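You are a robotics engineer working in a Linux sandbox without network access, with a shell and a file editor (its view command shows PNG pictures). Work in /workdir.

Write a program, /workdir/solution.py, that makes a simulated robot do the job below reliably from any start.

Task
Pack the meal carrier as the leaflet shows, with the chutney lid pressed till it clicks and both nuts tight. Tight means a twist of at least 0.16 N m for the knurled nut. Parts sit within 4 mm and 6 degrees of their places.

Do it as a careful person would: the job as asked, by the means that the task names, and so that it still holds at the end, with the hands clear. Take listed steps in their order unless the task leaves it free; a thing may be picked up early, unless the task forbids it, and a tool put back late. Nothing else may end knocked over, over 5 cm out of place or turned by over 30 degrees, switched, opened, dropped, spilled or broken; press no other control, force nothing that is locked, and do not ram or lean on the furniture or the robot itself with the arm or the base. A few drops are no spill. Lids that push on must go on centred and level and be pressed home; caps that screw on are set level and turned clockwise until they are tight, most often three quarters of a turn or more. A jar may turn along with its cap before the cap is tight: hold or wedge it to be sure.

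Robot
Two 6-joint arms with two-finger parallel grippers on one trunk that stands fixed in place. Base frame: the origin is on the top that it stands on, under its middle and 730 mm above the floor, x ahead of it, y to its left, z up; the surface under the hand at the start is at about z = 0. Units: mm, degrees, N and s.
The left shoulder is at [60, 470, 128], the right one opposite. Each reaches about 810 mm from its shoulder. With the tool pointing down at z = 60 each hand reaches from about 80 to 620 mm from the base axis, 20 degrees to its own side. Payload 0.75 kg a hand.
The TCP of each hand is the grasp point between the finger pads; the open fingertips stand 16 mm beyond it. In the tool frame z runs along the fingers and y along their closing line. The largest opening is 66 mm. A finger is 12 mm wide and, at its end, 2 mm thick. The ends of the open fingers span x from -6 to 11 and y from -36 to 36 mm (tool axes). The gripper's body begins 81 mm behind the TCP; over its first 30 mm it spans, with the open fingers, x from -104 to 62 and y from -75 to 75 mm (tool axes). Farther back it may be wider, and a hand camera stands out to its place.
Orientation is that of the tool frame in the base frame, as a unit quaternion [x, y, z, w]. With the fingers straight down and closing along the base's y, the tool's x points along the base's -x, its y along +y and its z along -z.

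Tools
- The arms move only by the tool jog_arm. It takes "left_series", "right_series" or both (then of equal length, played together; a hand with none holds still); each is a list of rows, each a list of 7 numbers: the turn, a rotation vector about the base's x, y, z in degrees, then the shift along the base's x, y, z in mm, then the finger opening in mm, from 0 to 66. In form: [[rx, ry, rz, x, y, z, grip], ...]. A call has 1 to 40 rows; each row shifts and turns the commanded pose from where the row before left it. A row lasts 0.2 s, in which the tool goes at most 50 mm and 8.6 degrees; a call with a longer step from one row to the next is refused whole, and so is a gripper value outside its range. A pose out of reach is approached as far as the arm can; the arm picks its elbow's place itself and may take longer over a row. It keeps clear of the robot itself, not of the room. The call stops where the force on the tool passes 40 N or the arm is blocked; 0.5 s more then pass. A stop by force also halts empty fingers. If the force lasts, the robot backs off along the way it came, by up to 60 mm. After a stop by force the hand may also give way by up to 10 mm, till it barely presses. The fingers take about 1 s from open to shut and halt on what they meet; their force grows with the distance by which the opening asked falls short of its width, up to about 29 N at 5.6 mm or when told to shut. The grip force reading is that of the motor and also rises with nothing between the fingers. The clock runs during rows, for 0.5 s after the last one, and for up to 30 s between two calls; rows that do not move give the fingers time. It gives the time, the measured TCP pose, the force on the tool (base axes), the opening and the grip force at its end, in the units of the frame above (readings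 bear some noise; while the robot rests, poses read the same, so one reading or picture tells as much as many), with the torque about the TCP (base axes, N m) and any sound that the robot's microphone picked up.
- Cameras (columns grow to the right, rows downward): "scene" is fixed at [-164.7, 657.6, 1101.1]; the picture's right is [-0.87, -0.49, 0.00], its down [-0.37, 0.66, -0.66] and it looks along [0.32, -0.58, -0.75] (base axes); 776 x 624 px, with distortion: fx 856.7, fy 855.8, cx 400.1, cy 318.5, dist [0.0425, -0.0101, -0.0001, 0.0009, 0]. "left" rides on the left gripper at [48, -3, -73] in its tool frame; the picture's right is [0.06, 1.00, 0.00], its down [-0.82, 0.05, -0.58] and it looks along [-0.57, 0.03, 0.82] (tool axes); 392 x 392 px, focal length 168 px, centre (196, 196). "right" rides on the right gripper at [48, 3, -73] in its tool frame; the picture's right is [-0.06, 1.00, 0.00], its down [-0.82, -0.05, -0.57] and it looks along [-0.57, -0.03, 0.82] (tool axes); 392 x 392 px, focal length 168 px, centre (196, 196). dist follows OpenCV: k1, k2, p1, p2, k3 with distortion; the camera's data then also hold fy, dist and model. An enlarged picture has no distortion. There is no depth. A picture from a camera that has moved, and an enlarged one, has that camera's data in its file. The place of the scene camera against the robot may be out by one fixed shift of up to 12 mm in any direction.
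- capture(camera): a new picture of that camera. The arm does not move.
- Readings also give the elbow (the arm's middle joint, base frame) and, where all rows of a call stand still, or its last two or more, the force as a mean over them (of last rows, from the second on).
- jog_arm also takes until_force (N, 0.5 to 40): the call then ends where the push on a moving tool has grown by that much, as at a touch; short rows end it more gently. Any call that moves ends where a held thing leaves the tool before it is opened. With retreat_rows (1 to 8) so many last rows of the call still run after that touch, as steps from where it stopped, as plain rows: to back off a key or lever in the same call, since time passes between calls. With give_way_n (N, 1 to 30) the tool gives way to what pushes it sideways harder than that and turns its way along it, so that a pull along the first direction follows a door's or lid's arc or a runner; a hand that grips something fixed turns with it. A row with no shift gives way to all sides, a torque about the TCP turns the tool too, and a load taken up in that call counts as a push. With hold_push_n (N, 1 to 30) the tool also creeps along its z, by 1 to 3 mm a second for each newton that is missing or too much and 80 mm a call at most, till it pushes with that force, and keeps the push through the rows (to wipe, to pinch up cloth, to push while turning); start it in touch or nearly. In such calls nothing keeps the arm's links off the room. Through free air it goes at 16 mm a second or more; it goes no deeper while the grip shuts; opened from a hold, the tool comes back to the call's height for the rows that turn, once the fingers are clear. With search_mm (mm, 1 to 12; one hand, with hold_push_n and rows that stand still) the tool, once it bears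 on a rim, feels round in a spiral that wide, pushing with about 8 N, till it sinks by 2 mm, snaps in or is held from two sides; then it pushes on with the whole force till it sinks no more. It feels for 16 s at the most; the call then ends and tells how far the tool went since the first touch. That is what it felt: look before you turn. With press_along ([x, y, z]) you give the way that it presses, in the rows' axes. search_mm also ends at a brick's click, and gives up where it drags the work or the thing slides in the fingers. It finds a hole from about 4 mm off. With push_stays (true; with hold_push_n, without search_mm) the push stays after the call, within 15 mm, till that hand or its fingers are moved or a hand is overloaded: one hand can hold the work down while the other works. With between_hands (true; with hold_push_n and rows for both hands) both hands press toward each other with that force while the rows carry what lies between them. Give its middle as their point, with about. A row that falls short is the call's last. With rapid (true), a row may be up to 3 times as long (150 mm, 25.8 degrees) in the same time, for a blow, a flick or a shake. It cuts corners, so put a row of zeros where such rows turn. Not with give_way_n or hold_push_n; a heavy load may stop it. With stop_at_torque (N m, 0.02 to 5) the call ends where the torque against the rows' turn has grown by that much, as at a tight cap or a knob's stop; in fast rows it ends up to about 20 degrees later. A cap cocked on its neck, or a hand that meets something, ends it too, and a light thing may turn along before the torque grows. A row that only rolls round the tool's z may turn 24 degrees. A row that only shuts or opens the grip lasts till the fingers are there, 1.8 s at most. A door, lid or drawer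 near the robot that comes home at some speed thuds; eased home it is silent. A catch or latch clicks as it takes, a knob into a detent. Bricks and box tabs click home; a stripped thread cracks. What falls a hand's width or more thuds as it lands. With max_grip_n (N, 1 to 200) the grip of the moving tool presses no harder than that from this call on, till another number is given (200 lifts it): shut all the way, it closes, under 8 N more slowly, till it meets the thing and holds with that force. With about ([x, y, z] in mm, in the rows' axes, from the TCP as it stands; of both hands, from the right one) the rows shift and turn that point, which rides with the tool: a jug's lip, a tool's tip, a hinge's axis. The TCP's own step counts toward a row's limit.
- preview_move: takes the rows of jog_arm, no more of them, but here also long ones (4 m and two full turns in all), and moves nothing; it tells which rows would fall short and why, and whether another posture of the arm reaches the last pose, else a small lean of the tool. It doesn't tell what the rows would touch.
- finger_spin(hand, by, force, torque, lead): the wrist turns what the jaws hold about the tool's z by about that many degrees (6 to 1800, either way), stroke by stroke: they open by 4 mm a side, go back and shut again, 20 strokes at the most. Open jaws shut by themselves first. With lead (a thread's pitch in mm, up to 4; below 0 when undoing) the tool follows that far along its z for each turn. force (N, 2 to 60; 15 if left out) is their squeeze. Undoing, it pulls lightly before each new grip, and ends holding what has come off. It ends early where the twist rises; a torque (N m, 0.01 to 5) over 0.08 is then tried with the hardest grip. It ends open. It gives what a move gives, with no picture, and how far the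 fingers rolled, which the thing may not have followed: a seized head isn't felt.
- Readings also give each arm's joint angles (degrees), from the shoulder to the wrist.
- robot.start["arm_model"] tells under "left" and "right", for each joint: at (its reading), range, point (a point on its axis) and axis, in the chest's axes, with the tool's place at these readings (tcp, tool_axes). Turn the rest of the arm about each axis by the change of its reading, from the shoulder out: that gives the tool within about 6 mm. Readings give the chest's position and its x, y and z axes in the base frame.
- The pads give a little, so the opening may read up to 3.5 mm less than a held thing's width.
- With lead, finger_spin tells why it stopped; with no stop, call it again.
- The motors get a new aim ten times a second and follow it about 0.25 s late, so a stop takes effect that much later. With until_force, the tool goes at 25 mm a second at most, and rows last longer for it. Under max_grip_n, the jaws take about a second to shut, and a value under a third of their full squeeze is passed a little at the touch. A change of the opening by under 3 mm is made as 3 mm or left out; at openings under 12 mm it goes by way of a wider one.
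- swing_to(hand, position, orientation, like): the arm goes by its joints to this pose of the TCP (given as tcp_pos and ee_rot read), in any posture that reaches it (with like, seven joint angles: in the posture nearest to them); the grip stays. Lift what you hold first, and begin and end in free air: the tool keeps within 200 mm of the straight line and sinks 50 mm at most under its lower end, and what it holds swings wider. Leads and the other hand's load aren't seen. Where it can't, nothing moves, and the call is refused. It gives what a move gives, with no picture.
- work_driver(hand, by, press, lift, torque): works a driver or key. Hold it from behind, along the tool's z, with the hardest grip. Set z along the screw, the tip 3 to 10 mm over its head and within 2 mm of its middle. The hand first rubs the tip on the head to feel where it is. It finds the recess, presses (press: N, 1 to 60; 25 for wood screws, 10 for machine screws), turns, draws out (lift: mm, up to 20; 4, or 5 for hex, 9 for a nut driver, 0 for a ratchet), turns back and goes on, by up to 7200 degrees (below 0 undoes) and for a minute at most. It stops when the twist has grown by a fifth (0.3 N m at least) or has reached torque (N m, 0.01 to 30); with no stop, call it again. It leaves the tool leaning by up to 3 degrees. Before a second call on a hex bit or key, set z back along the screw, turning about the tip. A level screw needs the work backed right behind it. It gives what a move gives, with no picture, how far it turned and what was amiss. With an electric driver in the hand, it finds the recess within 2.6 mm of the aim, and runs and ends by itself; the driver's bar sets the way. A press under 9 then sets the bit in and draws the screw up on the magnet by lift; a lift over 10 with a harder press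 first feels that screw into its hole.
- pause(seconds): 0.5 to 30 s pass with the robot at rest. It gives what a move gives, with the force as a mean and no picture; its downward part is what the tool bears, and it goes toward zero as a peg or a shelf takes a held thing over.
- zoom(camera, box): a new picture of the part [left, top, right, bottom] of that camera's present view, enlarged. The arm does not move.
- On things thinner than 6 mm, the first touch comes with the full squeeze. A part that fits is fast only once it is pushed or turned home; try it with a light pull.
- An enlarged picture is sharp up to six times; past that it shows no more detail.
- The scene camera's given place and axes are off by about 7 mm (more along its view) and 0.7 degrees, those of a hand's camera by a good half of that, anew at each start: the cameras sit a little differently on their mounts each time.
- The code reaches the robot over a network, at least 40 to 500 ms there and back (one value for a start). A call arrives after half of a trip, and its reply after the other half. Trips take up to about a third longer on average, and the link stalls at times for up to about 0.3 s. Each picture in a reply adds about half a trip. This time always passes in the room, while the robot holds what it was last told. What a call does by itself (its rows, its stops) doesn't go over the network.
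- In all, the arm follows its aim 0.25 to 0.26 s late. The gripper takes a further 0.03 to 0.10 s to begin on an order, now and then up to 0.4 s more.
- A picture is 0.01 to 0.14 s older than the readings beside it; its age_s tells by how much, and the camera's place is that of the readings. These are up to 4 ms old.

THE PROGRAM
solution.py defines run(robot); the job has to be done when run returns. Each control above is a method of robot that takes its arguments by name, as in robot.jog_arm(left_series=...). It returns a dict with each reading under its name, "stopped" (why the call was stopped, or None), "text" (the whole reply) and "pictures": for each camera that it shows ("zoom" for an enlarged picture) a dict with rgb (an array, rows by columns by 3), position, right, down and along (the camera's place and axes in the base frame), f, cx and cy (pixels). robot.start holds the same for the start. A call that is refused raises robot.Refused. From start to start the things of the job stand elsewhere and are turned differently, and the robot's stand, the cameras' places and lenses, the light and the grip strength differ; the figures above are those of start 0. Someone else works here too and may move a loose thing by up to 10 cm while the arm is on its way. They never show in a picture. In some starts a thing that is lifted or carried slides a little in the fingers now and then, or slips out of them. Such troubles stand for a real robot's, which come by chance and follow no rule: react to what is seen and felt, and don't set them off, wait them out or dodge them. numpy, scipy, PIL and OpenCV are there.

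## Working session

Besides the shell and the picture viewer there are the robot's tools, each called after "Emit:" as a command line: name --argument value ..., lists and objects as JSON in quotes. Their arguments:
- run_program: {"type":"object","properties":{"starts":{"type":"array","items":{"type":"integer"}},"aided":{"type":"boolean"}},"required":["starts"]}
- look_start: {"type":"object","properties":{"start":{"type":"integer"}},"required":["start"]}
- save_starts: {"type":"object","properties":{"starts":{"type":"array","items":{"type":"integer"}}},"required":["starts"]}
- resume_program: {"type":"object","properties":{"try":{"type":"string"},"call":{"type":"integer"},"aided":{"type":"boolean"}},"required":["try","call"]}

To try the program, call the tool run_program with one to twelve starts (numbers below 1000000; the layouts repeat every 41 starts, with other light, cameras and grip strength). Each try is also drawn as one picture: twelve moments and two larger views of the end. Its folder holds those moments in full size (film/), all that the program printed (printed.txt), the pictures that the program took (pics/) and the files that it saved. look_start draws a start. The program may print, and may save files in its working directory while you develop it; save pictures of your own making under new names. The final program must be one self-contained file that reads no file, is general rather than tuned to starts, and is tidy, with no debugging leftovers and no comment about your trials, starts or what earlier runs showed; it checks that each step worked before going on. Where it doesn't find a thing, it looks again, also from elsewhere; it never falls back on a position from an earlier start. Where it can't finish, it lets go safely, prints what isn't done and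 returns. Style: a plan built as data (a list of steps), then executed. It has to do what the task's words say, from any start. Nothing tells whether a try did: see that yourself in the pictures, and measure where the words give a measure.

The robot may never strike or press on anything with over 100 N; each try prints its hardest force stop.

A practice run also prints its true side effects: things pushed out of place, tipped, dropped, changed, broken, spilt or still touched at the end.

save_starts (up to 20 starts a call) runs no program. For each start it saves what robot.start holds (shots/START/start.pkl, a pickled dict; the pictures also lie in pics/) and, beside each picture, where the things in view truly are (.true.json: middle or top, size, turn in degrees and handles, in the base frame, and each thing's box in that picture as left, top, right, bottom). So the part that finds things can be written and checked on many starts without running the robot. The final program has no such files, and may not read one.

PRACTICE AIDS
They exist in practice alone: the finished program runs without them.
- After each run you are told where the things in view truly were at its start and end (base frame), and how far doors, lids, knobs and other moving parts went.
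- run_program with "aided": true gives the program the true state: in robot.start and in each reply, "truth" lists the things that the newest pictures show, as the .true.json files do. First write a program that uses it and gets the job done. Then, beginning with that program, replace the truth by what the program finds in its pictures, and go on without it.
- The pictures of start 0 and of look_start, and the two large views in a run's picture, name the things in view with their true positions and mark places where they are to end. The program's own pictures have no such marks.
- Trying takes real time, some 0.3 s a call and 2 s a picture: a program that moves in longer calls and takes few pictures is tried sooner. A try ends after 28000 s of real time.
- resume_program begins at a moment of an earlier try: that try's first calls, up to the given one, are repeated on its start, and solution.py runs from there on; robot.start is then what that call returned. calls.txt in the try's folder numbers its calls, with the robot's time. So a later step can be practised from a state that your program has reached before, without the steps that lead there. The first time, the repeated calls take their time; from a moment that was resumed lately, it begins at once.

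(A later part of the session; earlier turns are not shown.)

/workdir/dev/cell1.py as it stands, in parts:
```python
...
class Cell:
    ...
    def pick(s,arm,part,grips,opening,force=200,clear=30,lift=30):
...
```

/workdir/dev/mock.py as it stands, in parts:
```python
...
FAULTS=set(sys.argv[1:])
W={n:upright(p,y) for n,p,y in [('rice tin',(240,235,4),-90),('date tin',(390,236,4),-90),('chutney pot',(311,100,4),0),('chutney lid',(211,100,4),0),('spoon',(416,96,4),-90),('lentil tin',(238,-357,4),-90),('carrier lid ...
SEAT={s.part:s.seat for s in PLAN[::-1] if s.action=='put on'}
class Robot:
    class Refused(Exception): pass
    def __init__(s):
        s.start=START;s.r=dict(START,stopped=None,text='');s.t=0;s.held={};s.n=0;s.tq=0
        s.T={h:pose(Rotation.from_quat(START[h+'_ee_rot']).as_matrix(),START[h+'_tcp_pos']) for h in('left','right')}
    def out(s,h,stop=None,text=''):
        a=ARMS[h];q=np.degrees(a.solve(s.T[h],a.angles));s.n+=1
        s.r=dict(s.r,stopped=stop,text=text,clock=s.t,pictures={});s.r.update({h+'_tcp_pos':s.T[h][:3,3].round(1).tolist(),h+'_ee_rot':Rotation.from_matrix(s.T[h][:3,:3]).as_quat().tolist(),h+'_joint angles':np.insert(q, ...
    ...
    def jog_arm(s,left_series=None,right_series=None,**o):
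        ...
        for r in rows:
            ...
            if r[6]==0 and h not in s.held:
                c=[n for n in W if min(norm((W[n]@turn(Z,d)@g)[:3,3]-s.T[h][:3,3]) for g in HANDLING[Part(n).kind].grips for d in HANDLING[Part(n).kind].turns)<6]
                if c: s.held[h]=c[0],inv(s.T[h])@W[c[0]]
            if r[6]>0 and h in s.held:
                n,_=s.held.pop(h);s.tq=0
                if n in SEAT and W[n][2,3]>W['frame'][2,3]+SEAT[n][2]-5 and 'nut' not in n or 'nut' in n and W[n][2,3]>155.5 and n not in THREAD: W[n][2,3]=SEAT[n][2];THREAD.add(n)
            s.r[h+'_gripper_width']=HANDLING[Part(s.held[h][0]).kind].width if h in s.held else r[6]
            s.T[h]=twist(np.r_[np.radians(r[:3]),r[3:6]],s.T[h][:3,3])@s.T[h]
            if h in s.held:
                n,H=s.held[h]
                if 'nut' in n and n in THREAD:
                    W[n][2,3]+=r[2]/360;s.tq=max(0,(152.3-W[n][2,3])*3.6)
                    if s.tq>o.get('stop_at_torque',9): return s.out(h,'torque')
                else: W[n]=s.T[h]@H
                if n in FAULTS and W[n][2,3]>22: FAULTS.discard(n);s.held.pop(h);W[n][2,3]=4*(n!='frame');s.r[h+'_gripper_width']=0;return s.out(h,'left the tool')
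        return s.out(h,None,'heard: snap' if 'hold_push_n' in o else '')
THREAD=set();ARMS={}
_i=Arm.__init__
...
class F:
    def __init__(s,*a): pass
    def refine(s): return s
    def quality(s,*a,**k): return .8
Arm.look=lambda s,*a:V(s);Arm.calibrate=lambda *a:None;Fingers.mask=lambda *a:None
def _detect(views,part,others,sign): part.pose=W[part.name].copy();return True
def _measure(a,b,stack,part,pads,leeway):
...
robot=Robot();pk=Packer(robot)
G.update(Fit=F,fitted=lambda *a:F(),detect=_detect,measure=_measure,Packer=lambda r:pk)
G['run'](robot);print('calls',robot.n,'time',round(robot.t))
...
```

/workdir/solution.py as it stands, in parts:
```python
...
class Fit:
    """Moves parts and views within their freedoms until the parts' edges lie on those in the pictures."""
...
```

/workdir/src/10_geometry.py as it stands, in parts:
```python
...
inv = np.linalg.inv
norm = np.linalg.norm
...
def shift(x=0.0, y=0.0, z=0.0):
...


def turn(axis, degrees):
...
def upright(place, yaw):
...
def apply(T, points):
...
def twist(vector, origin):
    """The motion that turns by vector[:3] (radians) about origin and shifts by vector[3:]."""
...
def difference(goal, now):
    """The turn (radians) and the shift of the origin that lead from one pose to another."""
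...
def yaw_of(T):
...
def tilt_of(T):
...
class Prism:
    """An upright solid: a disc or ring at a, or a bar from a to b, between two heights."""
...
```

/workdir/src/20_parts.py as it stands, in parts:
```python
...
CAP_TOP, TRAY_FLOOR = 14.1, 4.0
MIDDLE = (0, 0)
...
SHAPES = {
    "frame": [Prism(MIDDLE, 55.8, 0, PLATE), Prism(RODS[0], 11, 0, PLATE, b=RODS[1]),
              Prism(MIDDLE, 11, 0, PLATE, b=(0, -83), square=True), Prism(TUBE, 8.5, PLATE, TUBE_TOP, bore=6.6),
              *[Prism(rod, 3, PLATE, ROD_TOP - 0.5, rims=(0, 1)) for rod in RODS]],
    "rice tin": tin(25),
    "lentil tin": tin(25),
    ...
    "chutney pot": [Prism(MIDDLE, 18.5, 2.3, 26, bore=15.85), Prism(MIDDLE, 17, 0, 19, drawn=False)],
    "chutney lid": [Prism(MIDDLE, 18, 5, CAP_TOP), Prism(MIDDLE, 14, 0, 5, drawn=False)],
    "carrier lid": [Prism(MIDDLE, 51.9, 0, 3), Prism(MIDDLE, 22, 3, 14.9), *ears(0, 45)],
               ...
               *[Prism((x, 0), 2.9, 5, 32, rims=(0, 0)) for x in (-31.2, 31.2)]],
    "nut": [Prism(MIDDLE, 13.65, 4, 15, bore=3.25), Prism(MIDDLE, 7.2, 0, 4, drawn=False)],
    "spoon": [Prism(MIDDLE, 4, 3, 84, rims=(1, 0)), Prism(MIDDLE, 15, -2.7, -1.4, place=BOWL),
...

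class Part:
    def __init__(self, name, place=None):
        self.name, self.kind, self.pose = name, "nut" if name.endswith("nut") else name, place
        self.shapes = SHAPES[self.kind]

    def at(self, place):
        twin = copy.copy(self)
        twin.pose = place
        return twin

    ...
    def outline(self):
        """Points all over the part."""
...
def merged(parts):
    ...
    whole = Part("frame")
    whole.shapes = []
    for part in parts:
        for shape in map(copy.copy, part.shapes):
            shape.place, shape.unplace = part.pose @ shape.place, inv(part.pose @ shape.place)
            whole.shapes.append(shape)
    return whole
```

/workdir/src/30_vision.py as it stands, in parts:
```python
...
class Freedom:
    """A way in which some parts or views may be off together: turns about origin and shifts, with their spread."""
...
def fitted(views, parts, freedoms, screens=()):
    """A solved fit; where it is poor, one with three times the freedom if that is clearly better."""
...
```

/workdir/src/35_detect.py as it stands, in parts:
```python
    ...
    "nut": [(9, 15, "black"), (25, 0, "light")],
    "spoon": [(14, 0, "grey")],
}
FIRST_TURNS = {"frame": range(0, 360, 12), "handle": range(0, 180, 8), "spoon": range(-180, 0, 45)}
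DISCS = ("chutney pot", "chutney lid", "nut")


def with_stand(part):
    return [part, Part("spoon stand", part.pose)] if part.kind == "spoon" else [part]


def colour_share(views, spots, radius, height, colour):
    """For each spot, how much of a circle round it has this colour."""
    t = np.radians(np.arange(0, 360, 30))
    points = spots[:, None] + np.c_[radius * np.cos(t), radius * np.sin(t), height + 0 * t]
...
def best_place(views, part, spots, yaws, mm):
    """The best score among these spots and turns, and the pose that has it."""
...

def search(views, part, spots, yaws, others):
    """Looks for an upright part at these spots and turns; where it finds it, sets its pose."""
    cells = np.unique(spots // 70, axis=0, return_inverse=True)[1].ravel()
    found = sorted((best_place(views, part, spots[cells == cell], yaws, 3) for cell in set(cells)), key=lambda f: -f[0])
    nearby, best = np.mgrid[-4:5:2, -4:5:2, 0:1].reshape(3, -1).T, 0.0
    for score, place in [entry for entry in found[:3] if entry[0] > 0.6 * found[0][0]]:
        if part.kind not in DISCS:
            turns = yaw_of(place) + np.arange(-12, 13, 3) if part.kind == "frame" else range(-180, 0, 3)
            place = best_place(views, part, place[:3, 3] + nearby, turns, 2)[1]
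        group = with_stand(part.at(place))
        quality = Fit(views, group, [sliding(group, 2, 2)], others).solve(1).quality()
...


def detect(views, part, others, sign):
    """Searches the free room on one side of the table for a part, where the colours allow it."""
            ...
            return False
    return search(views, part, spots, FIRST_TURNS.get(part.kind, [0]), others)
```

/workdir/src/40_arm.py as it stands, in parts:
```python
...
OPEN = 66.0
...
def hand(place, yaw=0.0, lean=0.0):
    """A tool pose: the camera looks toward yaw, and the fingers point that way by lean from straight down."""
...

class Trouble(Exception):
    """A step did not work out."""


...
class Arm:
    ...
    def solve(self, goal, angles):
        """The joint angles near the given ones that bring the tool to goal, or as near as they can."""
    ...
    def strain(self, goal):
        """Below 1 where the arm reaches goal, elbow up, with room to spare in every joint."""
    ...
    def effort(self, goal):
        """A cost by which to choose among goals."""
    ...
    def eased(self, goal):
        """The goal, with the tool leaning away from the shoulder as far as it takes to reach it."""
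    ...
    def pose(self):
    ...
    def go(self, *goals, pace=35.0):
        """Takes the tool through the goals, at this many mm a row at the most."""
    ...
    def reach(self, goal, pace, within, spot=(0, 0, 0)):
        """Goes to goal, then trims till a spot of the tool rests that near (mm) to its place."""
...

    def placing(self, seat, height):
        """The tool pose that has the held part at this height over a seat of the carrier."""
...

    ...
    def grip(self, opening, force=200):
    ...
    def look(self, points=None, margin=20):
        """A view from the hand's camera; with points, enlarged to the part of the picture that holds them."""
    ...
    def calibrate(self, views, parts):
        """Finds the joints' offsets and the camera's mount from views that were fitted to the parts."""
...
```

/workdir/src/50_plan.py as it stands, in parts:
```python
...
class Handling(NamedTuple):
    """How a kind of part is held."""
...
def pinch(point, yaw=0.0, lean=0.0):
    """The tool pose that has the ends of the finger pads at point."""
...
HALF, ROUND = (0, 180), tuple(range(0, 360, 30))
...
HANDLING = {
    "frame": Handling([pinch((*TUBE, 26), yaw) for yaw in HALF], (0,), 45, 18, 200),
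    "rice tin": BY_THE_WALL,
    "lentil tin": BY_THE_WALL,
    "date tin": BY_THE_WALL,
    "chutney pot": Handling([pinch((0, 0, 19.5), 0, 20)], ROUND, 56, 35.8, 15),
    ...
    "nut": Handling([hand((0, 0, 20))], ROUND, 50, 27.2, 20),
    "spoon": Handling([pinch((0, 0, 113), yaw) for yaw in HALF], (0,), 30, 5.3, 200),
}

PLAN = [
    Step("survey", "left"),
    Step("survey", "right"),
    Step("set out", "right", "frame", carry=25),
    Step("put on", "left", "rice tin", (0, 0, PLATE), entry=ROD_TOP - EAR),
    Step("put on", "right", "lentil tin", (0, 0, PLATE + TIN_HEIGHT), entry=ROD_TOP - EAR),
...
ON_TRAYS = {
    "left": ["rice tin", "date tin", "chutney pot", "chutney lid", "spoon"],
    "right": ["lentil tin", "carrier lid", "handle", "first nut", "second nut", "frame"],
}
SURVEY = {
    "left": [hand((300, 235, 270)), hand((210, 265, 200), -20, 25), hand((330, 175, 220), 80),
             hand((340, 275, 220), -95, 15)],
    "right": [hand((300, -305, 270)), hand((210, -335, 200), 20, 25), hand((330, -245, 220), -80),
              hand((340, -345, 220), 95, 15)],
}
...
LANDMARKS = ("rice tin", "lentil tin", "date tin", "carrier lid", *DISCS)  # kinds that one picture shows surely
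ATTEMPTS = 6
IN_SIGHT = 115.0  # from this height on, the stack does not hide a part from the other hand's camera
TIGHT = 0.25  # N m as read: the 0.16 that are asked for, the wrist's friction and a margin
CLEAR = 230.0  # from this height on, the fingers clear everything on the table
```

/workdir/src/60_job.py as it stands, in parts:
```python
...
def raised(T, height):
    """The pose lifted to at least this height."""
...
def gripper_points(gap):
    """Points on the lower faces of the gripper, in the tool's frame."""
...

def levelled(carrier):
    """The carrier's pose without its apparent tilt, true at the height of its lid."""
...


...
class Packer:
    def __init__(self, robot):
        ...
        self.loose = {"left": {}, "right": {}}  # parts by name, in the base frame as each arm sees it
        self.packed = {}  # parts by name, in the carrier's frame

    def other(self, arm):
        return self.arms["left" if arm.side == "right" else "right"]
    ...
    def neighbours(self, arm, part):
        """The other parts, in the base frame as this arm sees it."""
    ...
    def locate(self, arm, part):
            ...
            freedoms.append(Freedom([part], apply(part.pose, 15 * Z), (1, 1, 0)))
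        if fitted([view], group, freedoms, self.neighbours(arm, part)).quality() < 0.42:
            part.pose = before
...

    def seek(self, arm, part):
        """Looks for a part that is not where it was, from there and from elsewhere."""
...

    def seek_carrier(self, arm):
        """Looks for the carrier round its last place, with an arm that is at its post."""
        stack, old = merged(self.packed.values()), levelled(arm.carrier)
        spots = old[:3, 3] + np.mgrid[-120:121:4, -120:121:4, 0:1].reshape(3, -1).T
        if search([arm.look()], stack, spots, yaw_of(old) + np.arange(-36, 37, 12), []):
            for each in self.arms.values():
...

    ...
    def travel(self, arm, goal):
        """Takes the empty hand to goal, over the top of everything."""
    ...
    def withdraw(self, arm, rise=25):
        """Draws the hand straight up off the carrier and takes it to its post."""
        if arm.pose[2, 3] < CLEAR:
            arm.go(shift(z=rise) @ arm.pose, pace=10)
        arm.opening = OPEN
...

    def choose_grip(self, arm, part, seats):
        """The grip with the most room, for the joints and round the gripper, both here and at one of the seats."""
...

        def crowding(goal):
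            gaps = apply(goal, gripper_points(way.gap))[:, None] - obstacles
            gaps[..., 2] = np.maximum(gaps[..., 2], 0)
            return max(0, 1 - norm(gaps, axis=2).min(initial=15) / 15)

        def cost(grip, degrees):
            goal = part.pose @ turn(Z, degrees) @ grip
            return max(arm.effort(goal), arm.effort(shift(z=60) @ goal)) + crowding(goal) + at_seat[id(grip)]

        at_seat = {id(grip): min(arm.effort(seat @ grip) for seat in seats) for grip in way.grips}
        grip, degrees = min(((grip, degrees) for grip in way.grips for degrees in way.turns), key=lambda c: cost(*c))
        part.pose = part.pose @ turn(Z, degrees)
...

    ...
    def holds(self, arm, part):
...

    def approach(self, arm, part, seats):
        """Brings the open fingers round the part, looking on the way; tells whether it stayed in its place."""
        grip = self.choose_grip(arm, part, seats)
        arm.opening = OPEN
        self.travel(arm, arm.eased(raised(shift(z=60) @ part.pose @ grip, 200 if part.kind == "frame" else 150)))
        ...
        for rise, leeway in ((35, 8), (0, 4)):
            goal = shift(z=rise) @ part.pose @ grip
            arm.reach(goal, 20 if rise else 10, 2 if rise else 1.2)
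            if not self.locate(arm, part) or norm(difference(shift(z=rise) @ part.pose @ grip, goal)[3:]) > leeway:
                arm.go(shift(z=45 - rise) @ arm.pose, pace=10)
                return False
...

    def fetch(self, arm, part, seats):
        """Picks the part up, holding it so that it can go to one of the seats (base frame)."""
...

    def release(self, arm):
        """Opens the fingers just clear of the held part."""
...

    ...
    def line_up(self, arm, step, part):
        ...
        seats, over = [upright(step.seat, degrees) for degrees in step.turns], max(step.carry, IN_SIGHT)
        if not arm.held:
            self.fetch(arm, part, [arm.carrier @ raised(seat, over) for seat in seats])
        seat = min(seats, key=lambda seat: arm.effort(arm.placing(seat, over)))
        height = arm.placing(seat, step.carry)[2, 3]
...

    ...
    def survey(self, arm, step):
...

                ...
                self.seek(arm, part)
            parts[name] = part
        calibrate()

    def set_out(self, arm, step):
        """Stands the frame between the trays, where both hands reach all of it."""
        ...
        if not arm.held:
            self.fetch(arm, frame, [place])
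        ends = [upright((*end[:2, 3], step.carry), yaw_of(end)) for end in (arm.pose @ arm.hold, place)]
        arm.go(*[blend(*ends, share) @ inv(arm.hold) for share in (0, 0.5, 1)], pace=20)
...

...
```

```bash
cd /workdir; cp -r src /tmp/src_017; python - <<'E'
def sub(f,a,b,n=1):
    s=open(f).read();assert s.count(a)>=1,(f,a);open(f,'w').write(s.replace(a,b) if n==0 else s.replace(a,b,n))
f='src/20_parts.py'
sub(f,'''    "chutney lid": [Prism(MIDDLE, 18, 5, CAP_TOP), Prism(MIDDLE, 14, 0, 5, drawn=False)],''','''    "chutney lid": [Prism(MIDDLE, 18, 5, CAP_TOP), Prism(MIDDLE, 14, 0, 5, drawn=False)],''')
sub(f,'''

class Part:
    def __init__(self, name, place=None):
        self.name, self.kind, self.pose = name, "nut" if name.endswith("nut") else name, place
        self.shapes = SHAPES[self.kind]
''','''

class Fall(NamedTuple):
    """A way in which a part may lie after it has slipped from the fingers."""
    kind: str
    pose: np.ndarray  # over the spot where it lies
    roll: float  # how far it has to be turned back to settle nearer to upright


FALLS = {
    "lying handle": Fall("handle", shift(0, 39.7, 11.5) @ turn(X, 96.5), 68),
    "lying spoon": Fall("spoon", shift(0, 64, 4) @ turn(X, 90), 90),
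    "nut on edge": Fall("nut", shift(0, 9.5, 13.6) @ turn(X, 90), 65),
    "upturned nut": Fall("nut", shift(z=15) @ turn(X, 180), 80),
    "chutney lid on edge": Fall("chutney lid", shift(0, 9.5, 18) @ turn(X, 90), 65),
    "upturned chutney lid": Fall("chutney lid", shift(z=CAP_TOP) @ turn(X, 180), 80),
}


def moved(shape, motion):
    twin = copy.copy(shape)
    twin.place, twin.unplace = motion @ shape.place, inv(motion @ shape.place)
    return twin


SHAPES.update({kind: [moved(shape, fall.pose) for shape in SHAPES[fall.kind]] for kind, fall in FALLS.items()})


class Part:
    def __init__(self, name, place=None, kind=None):
        self.name, self.pose = name, place
        self.upright_kind = "nut" if name.endswith("nut") else name
        self.become(kind or self.upright_kind)

    def become(self, kind):
        self.kind, self.shapes = kind, SHAPES[kind]
''')
sub(f,'''    whole.shapes = []
    for part in parts:
        for shape in map(copy.copy, part.shapes):
            shape.place, shape.unplace = part.pose @ shape.place, inv(part.pose @ shape.place)
            whole.shapes.append(shape)
''','''    whole.shapes = [moved(shape, part.pose) for part in parts for shape in part.shapes]
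''')
sub(f,'''Prism(MIDDLE, 7.2, 0, 4, drawn=False)]''','''Prism(MIDDLE, 7.2, 0, 4, bore=3.25, rims=(1, 0))]''')
f='src/35_detect.py'
sub(f,'''    "spoon": [(14, 0, "grey")],
}
FIRST_TURNS = {"frame": range(0, 360, 12), "handle": range(0, 180, 8), "spoon": range(-180, 0, 45)}
DISCS = ("chutney pot", "chutney lid", "nut")
''','''    "spoon": [(14, 0, "grey")],
    "lying handle": [(3, 11, "black"), (22, 0, "light")],
    "lying spoon": [(25, 0, "light")],
    "nut on edge": [(3, 22, "black"), (28, 0, "light")],
    "upturned nut": [(9, 11, "black"), (25, 0, "light")],
    "chutney lid on edge": [(3, 30, "orange")],
    "upturned chutney lid": [(16, 9, "orange")],
}
FIRST_TURNS = {"frame": range(0, 360, 12), "handle": range(0, 180, 8), "spoon": range(-180, 0, 45),
               "lying handle": range(0, 360, 8), "lying spoon": range(0, 360, 8),
               "nut on edge": range(0, 360, 20), "chutney lid on edge": range(0, 360, 20)}
DISCS = ("chutney pot", "chutney lid", "nut", "upturned nut", "upturned chutney lid")
''')
sub(f,'''def search(views, part, spots, yaws, others):''','''def around(place, mm, step=4):
    return place[:3, 3] + np.mgrid[-mm:mm + 1:step, -mm:mm + 1:step, 0:1].reshape(3, -1).T


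def search(views, part, spots, others, yaws=None):''')
sub(f,'''    cells = np.unique(spots // 70, axis=0, return_inverse=True)[1].ravel()
''','''    yaws = FIRST_TURNS.get(part.kind, [0]) if yaws is None else yaws
    cells = np.unique(spots // 70, axis=0, return_inverse=True)[1].ravel()
''')
sub(f,'''    nearby, best = np.mgrid[-4:5:2, -4:5:2, 0:1].reshape(3, -1).T, 0.0
''','''    best = 0.0
''')
sub(f,'''            turns = yaw_of(place) + np.arange(-12, 13, 3) if part.kind == "frame" else range(-180, 0, 3)
            place = best_place(views, part, place[:3, 3] + nearby, turns, 2)[1]
''','''            one_sided = part.kind == "frame" or part.kind in FALLS
            turns = yaw_of(place) + np.arange(-12, 13, 3) if one_sided else range(-180, 0, 3)
            place = best_place(views, part, around(place, 4, 2), turns, 2)[1]
''')
sub(f,'''    return search(views, part, spots, FIRST_TURNS.get(part.kind, [0]), others)''','''    return search(views, part, spots, others)''')
sub(f,'"""Looks for an upright part at these spots','"""Looks for a part at these spots')
f='src/40_arm.py'
sub(f,'''    def placing(self, seat, height):''','''    def back_off(self, mm):
        """Draws the hand straight up or, where it leans far over, back along its fingers."""
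        way = -self.pose[:3, 2] if tilt_of(self.pose) < 150 else Z
        self.go(shift(*mm * way) @ self.pose, pace=10)

    def placing(self, seat, height):''')
f='src/50_plan.py'
sub(f,'''    "spoon": Handling([pinch((0, 0, 113), yaw) for yaw in HALF], (0,), 30, 5.3, 200),
''','''    "spoon": Handling([pinch((0, 0, 113), yaw) for yaw in HALF], (0,), 30, 5.3, 200),
    "lying handle": Handling([shift(z=7) @ turn(X, 12) @ pinch((0, 0, -1), yaw) for yaw in HALF], (0,), 26, 12.5, 200),
    "lying spoon": Handling([pinch((0, 0, 6), -90, -lean) for lean in (35, 22)], (0,), 26, 6.5, 200),
    "nut on edge": Handling([pinch((0, 0, 12), 90, 30)], (0,), 46, 27.2, 20),
    "upturned nut": Handling([pinch((0, 0, 8), 90, 44)], ROUND, 46, 27.2, 20),
    "chutney lid on edge": Handling([pinch((0, 0, 16), 90, 30)], (0,), 54, 35, 15),
    "upturned chutney lid": Handling([pinch((0, 0, 7.5), 90, 44)], ROUND, 54, 35, 15),
''')
sub(f,'''ATTEMPTS = 6
''','''ATTEMPTS = 6
SEEN = 0.5  # the share of a part's edges that a picture has to show
''')
f='src/60_job.py'
sub(f,'''        self.packed = {}  # parts by name, in the carrier's frame
''','''        self.packed = {}  # parts by name, in the carrier's frame
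        self.bench = {}  # a spot on each tray that is free once its two largest parts are packed
''')
sub(f,'''        if fitted([view], group, freedoms, self.neighbours(arm, part)).quality() < 0.42:''','''        if fitted([view], group, freedoms, self.neighbours(arm, part)).quality() < SEEN:''')
s=open(f).read()
a=s.index('    def seek(self, arm, part):');b=s.index('    def seek_carrier')
s=s[:a]+'''    def sighting(self, arm, views, guess, others):
        """Searches the views for a part that lies in a given way; tells how well it fits in an enlarged picture."""
        if not detect(views, guess, others, arm.sign):
            return 0
        close = [arm.look(guess.outline(), 30)]
        if not search(close, guess, around(guess.pose, 20), others):
            return 0
        level, group = guess.pose, with_stand(guess)
        quality = Fit(close, group, [Freedom(group, level[:3, 3], 2, 1.5)], others).solve().quality()
        if tilt_of(guess.pose) < 2.5:
            guess.pose = level
        return quality - 0.04 * (guess.kind in FALLS)

    def seek(self, arm, part):
        """Looks for a part that is not where it was, upright or fallen, from there and from elsewhere."""
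        arm.opening, views, others = OPEN, [], self.neighbours(arm, part)
        kinds = [part.upright_kind] + [kind for kind, fall in FALLS.items() if fall.kind == part.upright_kind]
        for post in [arm.eased(raised(arm.pose, CLEAR)), *SURVEY[arm.side]]:
            self.travel(arm, post)
            views.append(arm.look())
            guesses = [Part(part.name, kind=kind) for kind in kinds]
            qualities = [self.sighting(arm, views, guess, others) for guess in guesses]
            if max(qualities) > SEEN + 0.05:
                best = guesses[np.argmax(qualities)]
                part.become(best.kind)
                part.pose = best.pose
                return
        raise Trouble(f"the {part.name} was not found")

'''+s[b:]
open(f,'w').write(s)
sub(f,'''        spots = old[:3, 3] + np.mgrid[-120:121:4, -120:121:4, 0:1].reshape(3, -1).T
        if search([arm.look()], stack, spots, yaw_of(old) + np.arange(-36, 37, 12), []):''','''        if search([arm.look()], stack, around(old, 120), [], yaw_of(old) + np.arange(-36, 37, 12)):''')
sub(f,'''        """Draws the hand straight up off the carrier and takes it to its post."""
        if arm.pose[2, 3] < CLEAR:
            arm.go(shift(z=rise) @ arm.pose, pace=10)''','''        """Draws the hand off the carrier and takes it to its post."""
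        if arm.pose[2, 3] < CLEAR:
            arm.back_off(rise)''')
sub(f,'''        if arm.pose[2, 3] < CLEAR:
            arm.go(shift(z=40) @ arm.pose, pace=10)''','''        if arm.pose[2, 3] < CLEAR:
            arm.back_off(40)''')
s=open(f).read()
a=s.index('    def fetch(self, arm, part, seats):');b=s.index('    def release(')
s=s[:a]+'''    def pick(self, arm, part, seats):
        """Grips the part so that it can go to one of the seats (base frame); tells whether it is held."""
        way = HANDLING[part.kind]
        if self.approach(arm, part, seats):
            arm.source, arm.hold = arm.pose, inv(arm.pose) @ part.pose
            arm.grip(0, way.force)
            if self.holds(arm, part):
                arm.held = part
                return True
            arm.grip(way.gap)
            arm.go(shift(z=45) @ arm.pose, pace=10)
        return False

    def stand_up(self, arm, part):
        """Turns a fallen part back and sets it down on the bench, where it settles when the fingers open."""
        tipped = turn(X, -FALLS[part.kind].roll)
        tipped = shift(z=-part.at(tipped).outline()[:, 2].min()) @ tipped
        ends = [upright(self.bench[arm.side], yaw) @ tipped for yaw in ROUND]
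        if arm.held or self.pick(arm, part, ends):
            obstacles = outline(self.neighbours(arm, part))
            goal = min((end @ inv(arm.hold) for end in ends), key=lambda g: arm.effort(g) + crowding(g, OPEN, obstacles))
            arm.go(raised(arm.pose, 110), raised(goal, 110), shift(z=15) @ goal, pace=15)
            arm.reach(shift(z=1) @ goal, 5, 3)
            self.release(arm)
            arm.grip(min(arm.opening + 25, OPEN))
            arm.back_off(50)

    def fetch(self, arm, part, seats):
        """Picks the part up for one of the seats; a spoon that lies is stood up in the hand, other parts beforehand."""
        for _ in range(6):
            fall = FALLS.get(part.kind)
            if fall and fall.kind != "spoon":
                self.stand_up(arm, part)
            elif arm.held or self.pick(arm, part, [seat @ inv(fall.pose) for seat in seats] if fall else seats):
                if fall:
                    arm.hold = arm.hold @ fall.pose
                    part.become(fall.kind)
                return
            self.seek(arm, part)
        raise Trouble(f"the {part.name} could not be picked up")

'''+s[b:]
open(f,'w').write(s)
sub(f,'''        def crowding(goal):
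            gaps = apply(goal, gripper_points(way.gap))[:, None] - obstacles
            gaps[..., 2] = np.maximum(gaps[..., 2], 0)
            return max(0, 1 - norm(gaps, axis=2).min(initial=15) / 15)

''','')
sub(f,'''            return max(arm.effort(goal), arm.effort(shift(z=60) @ goal)) + crowding(goal) + at_seat[id(grip)]''','''            effort = max(arm.effort(goal), arm.effort(shift(z=60) @ goal))
            return effort + crowding(goal, way.gap, obstacles) + at_seat[id(grip)]''')
sub(f,'''def levelled(carrier):''','''def crowding(tool, gap, obstacles):
    """From 0, where the gripper has room round it and on its way down, to 1, where it would touch an obstacle."""
    gaps = apply(tool, gripper_points(gap))[:, None] - obstacles
    gaps[..., 2] = np.maximum(gaps[..., 2], 0)
    return max(0, 1 - norm(gaps, axis=2).min(initial=15) / 15)


def levelled(carrier):''')
sub(f,'''        if not arm.held:
            self.fetch(arm, part, [arm.carrier @ raised(seat, over) for seat in seats])
''','''        self.fetch(arm, part, [arm.carrier @ raised(seat, over) for seat in seats])
''')
sub(f,'''        if not arm.held:
            self.fetch(arm, frame, [place])
''','''        self.fetch(arm, frame, [place])
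''')
sub(f,'''            parts[name] = part
        calibrate()
''','''            parts[name] = part
        calibrate()
        self.bench[arm.side] = np.mean([parts[name].pose[:3, 3] for name in ON_TRAYS[arm.side][:2]], axis=0)
''')
E
python dev/mock.py; echo; python dev/mock.py handle spoon frame; grep -n "kind" src/60_job.py | cut -c1-150
```

```text
The meal carrier is packed.
calls 300 time 535
rice tin [-0.  -0.1  8. ]; date tin [-0. -0. 92.]; chutney pot [ 0.1  0.  96. ]; chutney lid [ -0.3  -1.4 118. ]; spoon [ -0. -72.   8.]; lentil tin [ 0. -0. 50.]; carrier lid [0.00e+00 1.00e-01 1.34e+02]; handle [ 1.0e-01 -0.0e+00  1.5e+02]; first nut [-72.   -0.  155.2]; second nut [ 72.    0.  155.2]; frame [-0.  0.  0.]; 
set out frame: the right arm was stopped (left the tool)
36:    return np.array([(*rod, EAR * ("tin" in part.kind)) for rod in RODS] if part.kind in THREADED else [(0, 0, 0)])
72:        if part.kind == "spoon":
77:        if tilt_of(part.pose) < 1 and part.kind != "spoon":
92:        return quality - 0.04 * (guess.kind in FALLS)
97:        kinds = [part.upright_kind] + [kind for kind, fall in FALLS.items() if fall.kind == part.upright_kind]
101:            guesses = [Part(part.name, kind=kind) for kind in kinds]
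105:                part.become(best.kind)
129:        hidden = arm.held and part.kind == "spoon" and seen.pose[2, 3] < IN_SIGHT - 25
165:        way = HANDLING[part.kind]
181:        return abs(arm.width - HANDLING[part.kind].width) < (1.6 if "tin" in part.kind else 2.5)
187:        self.travel(arm, arm.eased(raised(shift(z=60) @ part.pose @ grip, 200 if part.kind == "frame" else 150)))
190:        arm.opening = HANDLING[part.kind].gap
202:        way = HANDLING[part.kind]
215:        tipped = turn(X, -FALLS[part.kind].roll)
230:            fall = FALLS.get(part.kind)
231:            if fall and fall.kind != "spoon":
236:                    part.become(fall.kind)
244:        arm.grip(HANDLING[part.kind].width + 9)
326:                if part.kind in LANDMARKS and detect(views[-1:], part, [*parts.values()], arm.sign):Traceback (most recent call last):
  File "/workdir/dev/mock.py", line 59, in <module>
    G['run'](robot);print('calls',robot.n,'time',round(robot.t))
    ~~~~~~~~^^^^^^^
  File "/workdir/src/60_job.py", line 484, in run
    if not packer.perform(step):
           ~~~~~~~~~~~~~~^^^^^^
  File "/workdir/src/60_job.py", line 463, in perform
    if not (attempt and self.recover(arm, step)):
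                        ~~~~~~~~~~~~^^^^^^^^^^^
  File "/workdir/src/60_job.py", line 455, in recover
    self.seek(arm, part)
    ~~~~~~~~~^^^^^^^^^^^
  File "/workdir/src/60_job.py", line 102, in seek
    qualities = [self.sighting(arm, views, guess, others) for guess in guesses]
                 ~~~~~~~~~~~~~^^^^^^^^^^^^^^^^^^^^^^^^^^^
  File "/workdir/src/60_job.py", line 86, in sighting
    if not search(close, guess, around(guess.pose, 20), others):
           ~~~~~~^^^^^^^^^^^^^^^^^^^^^^^^^^^^^^^^^^^^^^^^^^^^^^
  File "/workdir/src/35_detect.py", line 91, in search
    found = sorted((best_place(views, part, spots[cells == cell], yaws, 3) for cell in set(cells)), key=lambda f: -f[0])
  File "/workdir/src/35_detect.py", line 91, in <genexpr>
    found = sorted((best_place(views, part, spots[cells == cell], yaws, 3) for cell in set(cells)), key=lambda f: -f[0])
                    ~~~~~~~~~~^^^^^^^^^^^^^^^^^^^^^^^^^^^^^^^^^^^^^^^^^^^^
  File "/workdir/src/35_detect.py", line 78, in best_place
    score = scan(views, part.at(upright(middle, yaw)), spots - middle, mm)
  File "/workdir/src/35_detect.py", line 65, in scan
    pixels, depth = view.project(points[shown])
                    ^^^^^^^^^^^^
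AttributeError: 'V' object has no attribute 'project'
```

```bash
cd /workdir; python - <<'E'
def sub(f,a,b,n=1):
    s=open(f).read();assert s.count(a)>=1,(f,a);open(f,'w').write(s.replace(a,b) if n==0 else s.replace(a,b,n))
f='src/20_parts.py'
sub(f,'Prism(MIDDLE, 7.2, 0, 4, bore=3.25, rims=(1, 0))]','Prism(MIDDLE, 7.2, 0, 4, bore=3.25, drawn=False)]')
sub(f,'''def moved(shape, motion):
    twin = copy.copy(shape)
    twin.place, twin.unplace = motion @ shape.place, inv(motion @ shape.place)
''','''def moved(shape, motion, drawn=False):
    twin = copy.copy(shape)
    twin.place, twin.unplace, twin.drawn = motion @ shape.place, inv(motion @ shape.place), shape.drawn or drawn
''')
sub(f,'moved(shape, fall.pose) for','moved(shape, fall.pose, True) for')
f='src/40_arm.py'
sub(f,'''    def back_off(self, mm):
        """Draws the hand straight up or, where it leans far over, back along its fingers."""
        way = -self.pose[:3, 2] if tilt_of(self.pose) < 150 else Z
        self.go(shift(*mm * way) @ self.pose, pace=10)
''','''    def back_off(self, mm):
        self.go(backed(self.pose, mm), pace=10)
''')
sub(f,'''class Trouble(Exception):''','''def backed(tool, mm):
    """The tool pose moved straight up or, where it leans far over, back along its fingers."""
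    return tool @ shift(z=-mm) if tilt_of(tool) < 153 else shift(z=mm) @ tool


class Trouble(Exception):''')
f='src/60_job.py'
sub(f,'raised(shift(z=60) @ part.pose @ grip, 200','raised(backed(part.pose @ grip, 60), 200')
sub(f,'''            goal = shift(z=rise) @ part.pose @ grip
''','''            goal = backed(part.pose @ grip, rise)
''')
sub(f,'''norm(difference(shift(z=rise) @ part.pose @ grip, goal)[3:]) > leeway:
                arm.go(shift(z=45 - rise) @ arm.pose, pace=10)''','''norm(difference(backed(part.pose @ grip, rise), goal)[3:]) > leeway:
                arm.back_off(45 - rise)''')
sub(f,'''            arm.go(shift(z=45) @ arm.pose, pace=10)
        return False''','''            arm.back_off(45)
        return False''')
sub(f,'arm.effort(shift(z=60) @ goal))','arm.effort(backed(goal, 60)))')
f='dev/mock.py'
sub(f,"for g in HANDLING[Part(n).kind].grips for d in HANDLING[Part(n).kind].turns)<6]","for g in HANDLING[K[n]].grips for d in HANDLING[K[n]].turns)<6]")
sub(f,"class Robot:","K={n:Part(n).kind for n in W};LIE={f:[n for n in W if K[n]==FALLS[f].kind][0] for f in FAULTS if f in FALLS};FAULTS|=set(LIE.values());LIE={n:f for f,n in LIE.items()}\nclass Robot:")
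sub(f,"                if c: s.held[h]=c[0],inv(s.T[h])@W[c[0]]","                if c and K[c[0]]=='lying spoon': W['spoon']=W['spoon']@FALLS['lying spoon'].pose;K['spoon']='spoon'\n                if c: s.held[h]=c[0],inv(s.T[h])@W[c[0]]")
sub(f,"                if n in SEAT and W","""                if K[n] in FALLS:
                    print('released',K[n],'tilt',tilt_of(W[n]@FALLS[K[n]].pose),'low',Part(n,W[n],K[n]).outline()[:,2].min(),'gripper low',apply(s.T[h],gripper_points(46))[:,2].min(),'strain',ARMS[h].strain(s.T[h]))
                    K[n]=K[n][9:]+' on edge' if 'upturned' in K[n] else FALLS[K[n]].kind;W[n]=upright((*W[n][:2,3],4),yaw_of(W[n]))
                elif n in SEAT and W""")
sub(f,"HANDLING[Part(s.held[h][0]).kind].width","HANDLING[K[s.held[h][0]]].width")
sub(f,"FAULTS.discard(n);s.held.pop(h);","FAULTS.discard(n);K[n]=LIE.get(n,K[n]);W[n]=upright(W[n][:3,3],yaw_of(W[n])+YAW*(n in LIE));s.held.pop(h);")
sub(f,"THREAD=set();","YAW=float(os.environ.get('YAW',0));THREAD=set();")
sub(f,"    def refine(s): return s\n","    def refine(s): return s\n    solve=refine\n")
sub(f,"part.pose=W[part.name].copy();return True","part.pose=W[part.name].copy();return part.kind==K[part.name]")
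sub(f,"G.update(Fit=F,","G.update(search=lambda *a:True,Fit=F,")
E
python dev/mock.py handle spoon frame; echo; for y in 0 100 200; do YAW=$y python dev/mock.py "lying handle" "lying spoon" "upturned nut" "upturned chutney lid"; echo; done
```

```text
set out frame: the right arm was stopped (left the tool)
put on handle: the right arm was stopped (left the tool)
put on spoon: the left arm was stopped (left the tool)
The meal carrier is packed.
calls 326 time 561
rice tin [0. 0. 8.]; date tin [-0.   0.1 92. ]; chutney pot [ 0.  0. 96.]; chutney lid [ -0.5  -1.4 118. ]; spoon [ -0.1 -72.    8. ]; lentil tin [ 0. -0. 50.]; carrier lid [  0.  -0. 134.]; handle [  0.2  -0.  150. ]; first nut [-72.   -0.  155.2]; second nut [ 7.200e+01 -1.000e-01  1.552e+02]; frame [0. 0. 0.]; 
put on chutney lid: the left arm was stopped (left the tool)
released upturned chutney lid tilt 99.99999979821106 low 4.705272089142888 gripper low 17.55710281246551 strain 0.6473663392389862
released chutney lid on edge tilt 25.00000015783943 low 4.9888786832056375 gripper low 12.370437933304892 strain 0.6409140370165158
put on handle: the right arm was stopped (left the tool)
released lying handle tilt 28.500000250158084 low 5.059412986201963 gripper low 21.899895786750612 strain 0.7282454135123627
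put on first nut: the right arm was stopped (left the tool)
released upturned nut tilt 99.99999984489469 low 4.706099091722512 gripper low 13.343584611031899 strain 0.7327616679393092
released nut on edge tilt 25.00003908207081 low 5.00569709312906 gripper low 9.703443449682814 strain 0.7223506939475773
put on spoon: the left arm was stopped (left the tool)
put on spoon: the spoon caught on something
put on spoon: the spoon caught on something
put on spoon: the spoon caught on something
put on spoon: the spoon caught on something
put on spoon: the spoon caught on something
Not done: put on spoon
calls 566 time 1162
rice tin [-0.  -0.1  8. ]; date tin [-0. -0. 92.]; chutney pot [ 0.1  0.  96. ]; chutney lid [ -0.4  -1.4 118. ]; spoon [-256.2 -136.8    8. ]; lentil tin [ 0. -0. 50.]; carrier lid [  0.  -0. 134.]; handle [1.0e-01 0.0e+00 1.5e+02]; first nut [-72.   -0.  155.2]; second nut [7.200e+01 1.000e-01 1.552e+02]; frame [-0.  0.  0.]; 
put on chutney lid: the left arm was stopped (left the tool)
released upturned chutney lid tilt 99.99999993697797 low 4.739787100314047 gripper low 17.623291066568232 strain 0.6474447427740107
released chutney lid on edge tilt 25.0000002180425 low 4.971350638247332 gripper low 12.375451726292418 strain 0.6408823626282586
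put on handle: the right arm was stopped (left the tool)
released lying handle tilt 28.50000002459529 low 4.969900340494398 gripper low 21.84419898876523 strain 0.7638359923888645
put on first nut: the right arm was stopped (left the tool)
released upturned nut tilt 100.00019255178921 low 4.691769008382993 gripper low 13.351101263908998 strain 0.732781151183296
released nut on edge tilt 24.999810750701702 low 5.030550667633058 gripper low 9.69429144089701 strain 0.722350457205078
put on spoon: the left arm was stopped (left the tool)
put on spoon: the spoon caught on something
put on spoon: the spoon caught on something
put on spoon: the spoon caught on something
put on spoon: the spoon caught on something
put on spoon: the spoon caught on something
Not done: put on spoon
calls 572 time 1359
rice tin [-0.  -0.1  8. ]; date tin [-0. -0. 92.]; chutney pot [ 0.1  0.  96. ]; chutney lid [ -0.4  -1.4 118. ]; spoon [-181.1 -199.9    8. ]; lentil tin [ 0. -0. 50.]; carrier lid [-1.00e-01  0.00e+00  1.34e+02]; handle [  0.  -0. 150.]; first nut [-7.200e+01  1.000e-01  1.552e+02]; second nut [7.200e+01 1.000e-01 1.552e+02]; frame [-0.  0.  0.]; 
put on chutney lid: the left arm was stopped (left the tool)
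released upturned chutney lid tilt 100.00030019077273 low 4.955958943902541 gripper low 17.549605005418776 strain 0.6473154539399314
released chutney lid on edge tilt 25.000002564986826 low 4.973921428474238 gripper low 12.372238510535796 strain 0.6408534497497249
put on handle: the right arm was stopped (left the tool)
released lying handle tilt 28.499995584905005 low 5.031128866035644 gripper low 21.8864208086883 strain 0.7282700890218294
put on first nut: the right arm was stopped (left the tool)
released upturned nut tilt 100.00000013555122 low 5.02688144010086 gripper low 13.342801617309556 strain 0.7327677643214828
released nut on edge tilt 24.99983096918101 low 4.989948186749875 gripper low 9.653757996784012 strain 0.7223269254558562
put on spoon: the left arm was stopped (left the tool)
put on spoon: the spoon caught on something
put on spoon: the spoon caught on something
put on spoon: the spoon caught on something
put on spoon: the spoon caught on something
put on spoon: the spoon caught on something
Not done: put on spoon
calls 562 time 1137
rice tin [-0.  -0.1  8. ]; date tin [-0. -0. 92.]; chutney pot [ 0.1  0.  96. ]; chutney lid [ -0.5  -1.3 118. ]; spoon [-132.  -114.8    8. ]; lentil tin [ 0. -0. 50.]; carrier lid [1.00e-01 0.00e+00 1.34e+02]; handle [1.0e-01 0.0e+00 1.5e+02]; first nut [-71.9  -0.  155.2]; second nut [7.200e+01 1.000e-01 1.552e+02]; frame [-0.  0.  0.]; 
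```

```bash
cd /workdir; sed -i 's|Fall("spoon", shift(0, 64, 4) @ turn(X, 90), 90)|Fall("spoon", shift(0, 64, 4) @ turn(X, 90) @ turn(Z, 180), 90)|' src/20_parts.py; cat >> dev/mock.py <<'E'
print();print('joint extremes',np.array(QS['left']).min(0).round(),np.array(QS['left']).max(0).round(),np.array(QS['right']).min(0).round(),np.array(QS['right']).max(0).round(),'max step',MAXSTEP)
E
python - <<'E'
s=open('/workdir/dev/mock.py').read()
s=s.replace("            s.T[h]=twist(np.r_[np.radians(r[:3]),r[3:6]],s.T[h][:3,3])@s.T[h]\n","""            s.T[h]=twist(np.r_[np.radians(r[:3]),r[3:6]],s.T[h][:3,3])@s.T[h]
            a=ARMS[h];q=np.degrees(a.solve(s.T[h],np.radians(QS[h][-1]) if QS[h] else a.angles))
            if QS[h] and abs(q-QS[h][-1])[:5].max()>MAXSTEP[0]: MAXSTEP[:]=abs(q-QS[h][-1])[:5].max().round(),h,s.n,q.round()
            QS[h].append(q)
""").replace("YAW=float","QS={'left':[],'right':[]};MAXSTEP=[0];YAW=float")
open('/workdir/dev/mock.py','w').write(s)
E
for y in 0 45 90 135 180 225 270 315; do echo YAW $y; YAW=$y python dev/mock.py "lying spoon" "lying handle" | grep -v '^rice\|stopped' | sort -u; done
```

```text
YAW 0
The meal carrier is packed.
calls 327 time 581
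joint extremes [  27.  -33.   37.  -46.   25. -125.] [ 78.  36. 131. 104. 108. 128.] [ -14.  -46.   46.  -17.   42. -111.] [ 78.  41. 136.  43. 108. 138.] max step [np.float64(12.0), 'left', 326, array([ 56.,  -5., 124.,  72.,  29., -91.])]
released lying handle tilt 28.499999814671032 low 5.049235119953579 gripper low 21.885170693398333 strain 0.7282560281796476
YAW 45
The meal carrier is packed.
calls 327 time 585
joint extremes [  27.  -33.   37.  -26.   32. -153.] [ 78.  43. 137. 130. 108. 128.] [  13.  -46.   46.  -47.   44. -111.] [ 78.  41. 136.  33. 108. 138.] max step [np.float64(15.0), 'left', 326, array([ 52., -15., 119.,  55.,  38., -71.])]
released lying handle tilt 28.50000001087817 low 5.017023578686818 gripper low 21.85062775585859 strain 0.7638266844966219
YAW 90
The meal carrier is packed.
calls 328 time 577
joint extremes [  27.  -33.   17.  -26.   31. -155.] [ 78.  59. 138. 131. 121. 128.] [  12.  -46.   46.  -47.   48. -111.] [ 78.  41. 136.  33. 108. 138.] max step [np.float64(16.0), 'left', 327, array([ 52., -16., 120.,  56.,  38., -72.])]
released lying handle tilt 28.499985874352237 low 5.034052057427267 gripper low 21.89184086096767 strain 0.7638234104223639
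YAW 135
The meal carrier is packed.
calls 331 time 580
joint extremes [  27.  -33.   11.  -26.   25. -153.] [ 78.  70. 138. 130. 128. 128.] [  13.  -46.   46.  -47.   48. -111.] [ 78.  41. 136.  33. 108. 138.] max step [np.float64(17.0), 'left', 322, array([ 48.,  48.,  32.,  -0., 114.,  -1.])]
released lying handle tilt 28.500000050023623 low 4.984640956238934 gripper low 21.835123015966538 strain 0.7638119000021265
YAW 180
The meal carrier is packed.
calls 329 time 583
joint extremes [  27.  -33. -116.  -26.   49.  -86.] [ 78. 135. 129.  41. 144. 128.] [  14.  -46.   46.  -47.   48. -111.] [ 78.  41. 136.  33. 108. 138.] max step [np.float64(11.0), 'left', 318, array([ 40.,  60.,  16.,  17., 121.,  47.])]
released lying handle tilt 28.499986730431175 low 4.980753255881133 gripper low 21.86463009414463 strain 0.7637845102309428
YAW 225
The meal carrier is packed.
calls 331 time 594
joint extremes [  27.  -33.   11.  -26.   25. -125.] [ 78.  50. 131. 103. 123. 128.] [ -14.  -46.   46.  -17.   48. -111.] [ 78.  41. 136.  43. 108. 138.] max step [np.float64(14.0), 'left', 312, array([ 46.,  42.,  25.,  -2., 117.,  -4.])]
released lying handle tilt 28.499999946161527 low 4.945604016841315 gripper low 21.79513647436365 strain 0.7282764395848513
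YAW 270
The meal carrier is packed.
calls 330 time 592
joint extremes [  27.  -33.   14.  -26.   23. -124.] [ 78.  49. 131. 103. 127. 128.] [ -14.  -46.   46.  -17.   48. -111.] [ 78.  41. 136.  43. 108. 138.] max step [np.float64(12.0), 'left', 312, array([ 36.,  42.,  28.,  22., 118.,  79.])]
released lying handle tilt 28.500000156182917 low 4.981877232330113 gripper low 21.84707337561474 strain 0.7282446522881907
YAW 315
The meal carrier is packed.
calls 329 time 586
joint extremes [  27.  -33.   37.  -52.    2. -177.] [ 78.  36. 131. 104. 108. 128.] [ -14.  -46.   46.  -17.   48. -111.] [ 78.  41. 136.  43. 108. 138.] max step [np.float64(12.0), 'left', 328, array([ 56.,  -5., 124.,  72.,  29., -91.])]
released lying handle tilt 28.500000429376087 low 5.049480010447603 gripper low 21.908521616318662 strain 0.7282345319244398
```

```bash
cd /workdir; python - <<'E'
def sub(f,a,b,n=1):
    s=open(f).read();assert s.count(a)>=1,(f,a);open(f,'w').write(s.replace(a,b) if n==0 else s.replace(a,b,n))
sub('src/20_parts.py','@ turn(Z, 180), 90)','@ turn(Z, 180), 0)')
sub('src/20_parts.py','# how far it has to be turned back to settle nearer to upright','# how far to turn it back, so that it settles nearer to upright when it is let go')
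f='src/50_plan.py'
sub(f,'''    "lying spoon": Handling([pinch((0, 0, 6), -90, -lean) for lean in (35, 22)], (0,), 26, 6.5, 200),''','''    "lying spoon": Handling([pinch((0, 0, 4), -90)], (0,), 26, 6.5, 200),''')
sub(f,'''
PLAN = [''','''SLANTED = [pinch((0, 0, 6), -90, -38)]  # the grip that lets the hand stand a lying spoon up

PLAN = [''')
f='src/60_job.py'
s=open(f).read()
a=s.index('    def fetch(self, arm, part, seats):');b=s.index('    def release(')
s=s[:a]+'''    def fetch(self, arm, part, seats):
        """Picks the part up for one of the seats. A fallen one is first set right on the bench, a spoon in the hand."""
        for _ in range(6):
            fall = FALLS.get(part.kind)
            if not fall:
                if arm.held or self.pick(arm, part, seats):
                    return
            elif arm.held or fall.kind != "spoon" or norm(part.pose[:3, 3] - self.bench[arm.side]) > 25:
                self.set_right(arm, part)
            elif self.pick(arm, part, [seat @ inv(fall.pose) for seat in seats], SLANTED):
                arm.hold = arm.hold @ fall.pose
                return part.become(fall.kind)
            self.seek(arm, part)
        raise Trouble(f"the {part.name} could not be picked up")

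'''+s[b:]
open(f,'w').write(s)
sub(f,'def stand_up(','def set_right(')
sub(f,'def pick(self, arm, part, seats):','def pick(self, arm, part, seats, grips=None):')
sub(f,'if self.approach(arm, part, seats):','if self.approach(arm, part, self.choose_grip(arm, part, seats, grips or way.grips)):')
sub(f,'def approach(self, arm, part, seats):','def approach(self, arm, part, grip):')
sub(f,'        grip = self.choose_grip(arm, part, seats)\n','')
sub(f,'def choose_grip(self, arm, part, seats):','def choose_grip(self, arm, part, seats, grips):')
sub(f,'for grip in way.grips}','for grip in grips}')
sub(f,'for grip in way.grips for degrees','for grip in grips for degrees')
f='dev/mock.py'
sub(f,"for g in HANDLING[K[n]].grips for","for g in HANDLING[K[n]].grips+SLANTED*(K[n]=='lying spoon') for")
sub(f,"if c and K[c[0]]=='lying spoon':","if c and K[c[0]]=='lying spoon' and tilt_of(s.T[h])<170:")
sub(f,"else FALLS[K[n]].kind;","else K[n] if n=='spoon' else FALLS[K[n]].kind;")
E
for y in 0 45 90 135 180 225 270 315; do echo YAW $y; YAW=$y python dev/mock.py "lying spoon" | grep -v '^rice\|stopped' | sort -u | cut -c1-150; done
```

```text
YAW 0
The meal carrier is packed.
calls 319 time 572
joint extremes [  27.  -33.   37.  -26.   24. -134.] [ 78.  40. 129.  93. 113. 128.] [  14.  -46.   46.  -17.   48. -111.] [ 78.  41. 136.  33. 104. 1
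released lying spoon tilt 89.99999977572104 low 5.0021130202808965 gripper low 4.825587532787726 strain 0.7022705067716108
YAW 45
The meal carrier is packed.
calls 319 time 567
joint extremes [  27.  -33.   37.  -26.   24. -114.] [ 78.  40. 129.  93. 113. 128.] [  14.  -46.   46.  -17.   48. -111.] [ 78.  41. 136.  33. 104. 1
released lying spoon tilt 90.00000035127317 low 5.002113784530573 gripper low 4.825590507671361 strain 0.7022897801654376
YAW 90
The meal carrier is packed.
calls 318 time 563
joint extremes [  27.  -33.   37.  -26.   24. -114.] [ 78.  41. 129.  93. 113. 128.] [  14.  -46.   46.  -17.   48. -111.] [ 78.  41. 136.  33. 104. 1
released lying spoon tilt 89.99999905561097 low 5.002112349728019 gripper low 4.825586945663538 strain 0.7023203641140718
YAW 135
The meal carrier is packed.
calls 318 time 564
joint extremes [  27.  -33.   37.  -26.   24. -114.] [ 78.  41. 129.  93. 113. 128.] [  14.  -46.   46.  -17.   48. -111.] [ 78.  41. 136.  33. 104. 1
released lying spoon tilt 90.00000093669603 low 5.002112689966679 gripper low 4.8255823522901515 strain 0.7022238083563433
YAW 180
The meal carrier is packed.
calls 318 time 566
joint extremes [  27.  -33.   37.  -26.   24. -114.] [ 78.  41. 129.  93. 113. 128.] [  14.  -46.   46.  -17.   48. -111.] [ 78.  41. 136.  33. 104. 1
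released lying spoon tilt 89.99999955432979 low 5.002112593284826 gripper low 4.825589727099395 strain 0.7023856940924043
YAW 225
The meal carrier is packed.
calls 319 time 569
joint extremes [  27.  -33.   37.  -26.   24. -114.] [ 78.  40. 129.  94. 113. 128.] [  14.  -46.   46.  -17.   48. -111.] [ 78.  41. 136.  33. 104. 1
released lying spoon tilt 90.00000030358719 low 5.002112897206893 gripper low 4.82558902774316 strain 0.7023921975516143
YAW 270
The meal carrier is packed.
calls 320 time 573
joint extremes [  27.  -33.   37.  -26.   24. -114.] [ 78.  40. 129.  93. 113. 136.] [  14.  -46.   46.  -17.   48. -111.] [ 78.  41. 136.  33. 104. 1
released lying spoon tilt 90.00000005101855 low 5.00211292480386 gripper low 4.825541105975809 strain 0.7023383043661856
YAW 315
The meal carrier is packed.
calls 320 time 579
joint extremes [  27.  -33.   37.  -29.   12. -179.] [ 78.  40. 129.  93. 113. 128.] [  14.  -46.   46.  -17.   48. -111.] [ 78.  41. 136.  33. 104. 1
released lying spoon tilt 90.0001468714067 low 5.002251981140986 gripper low 4.824507767742027 strain 0.7023205289732483
```

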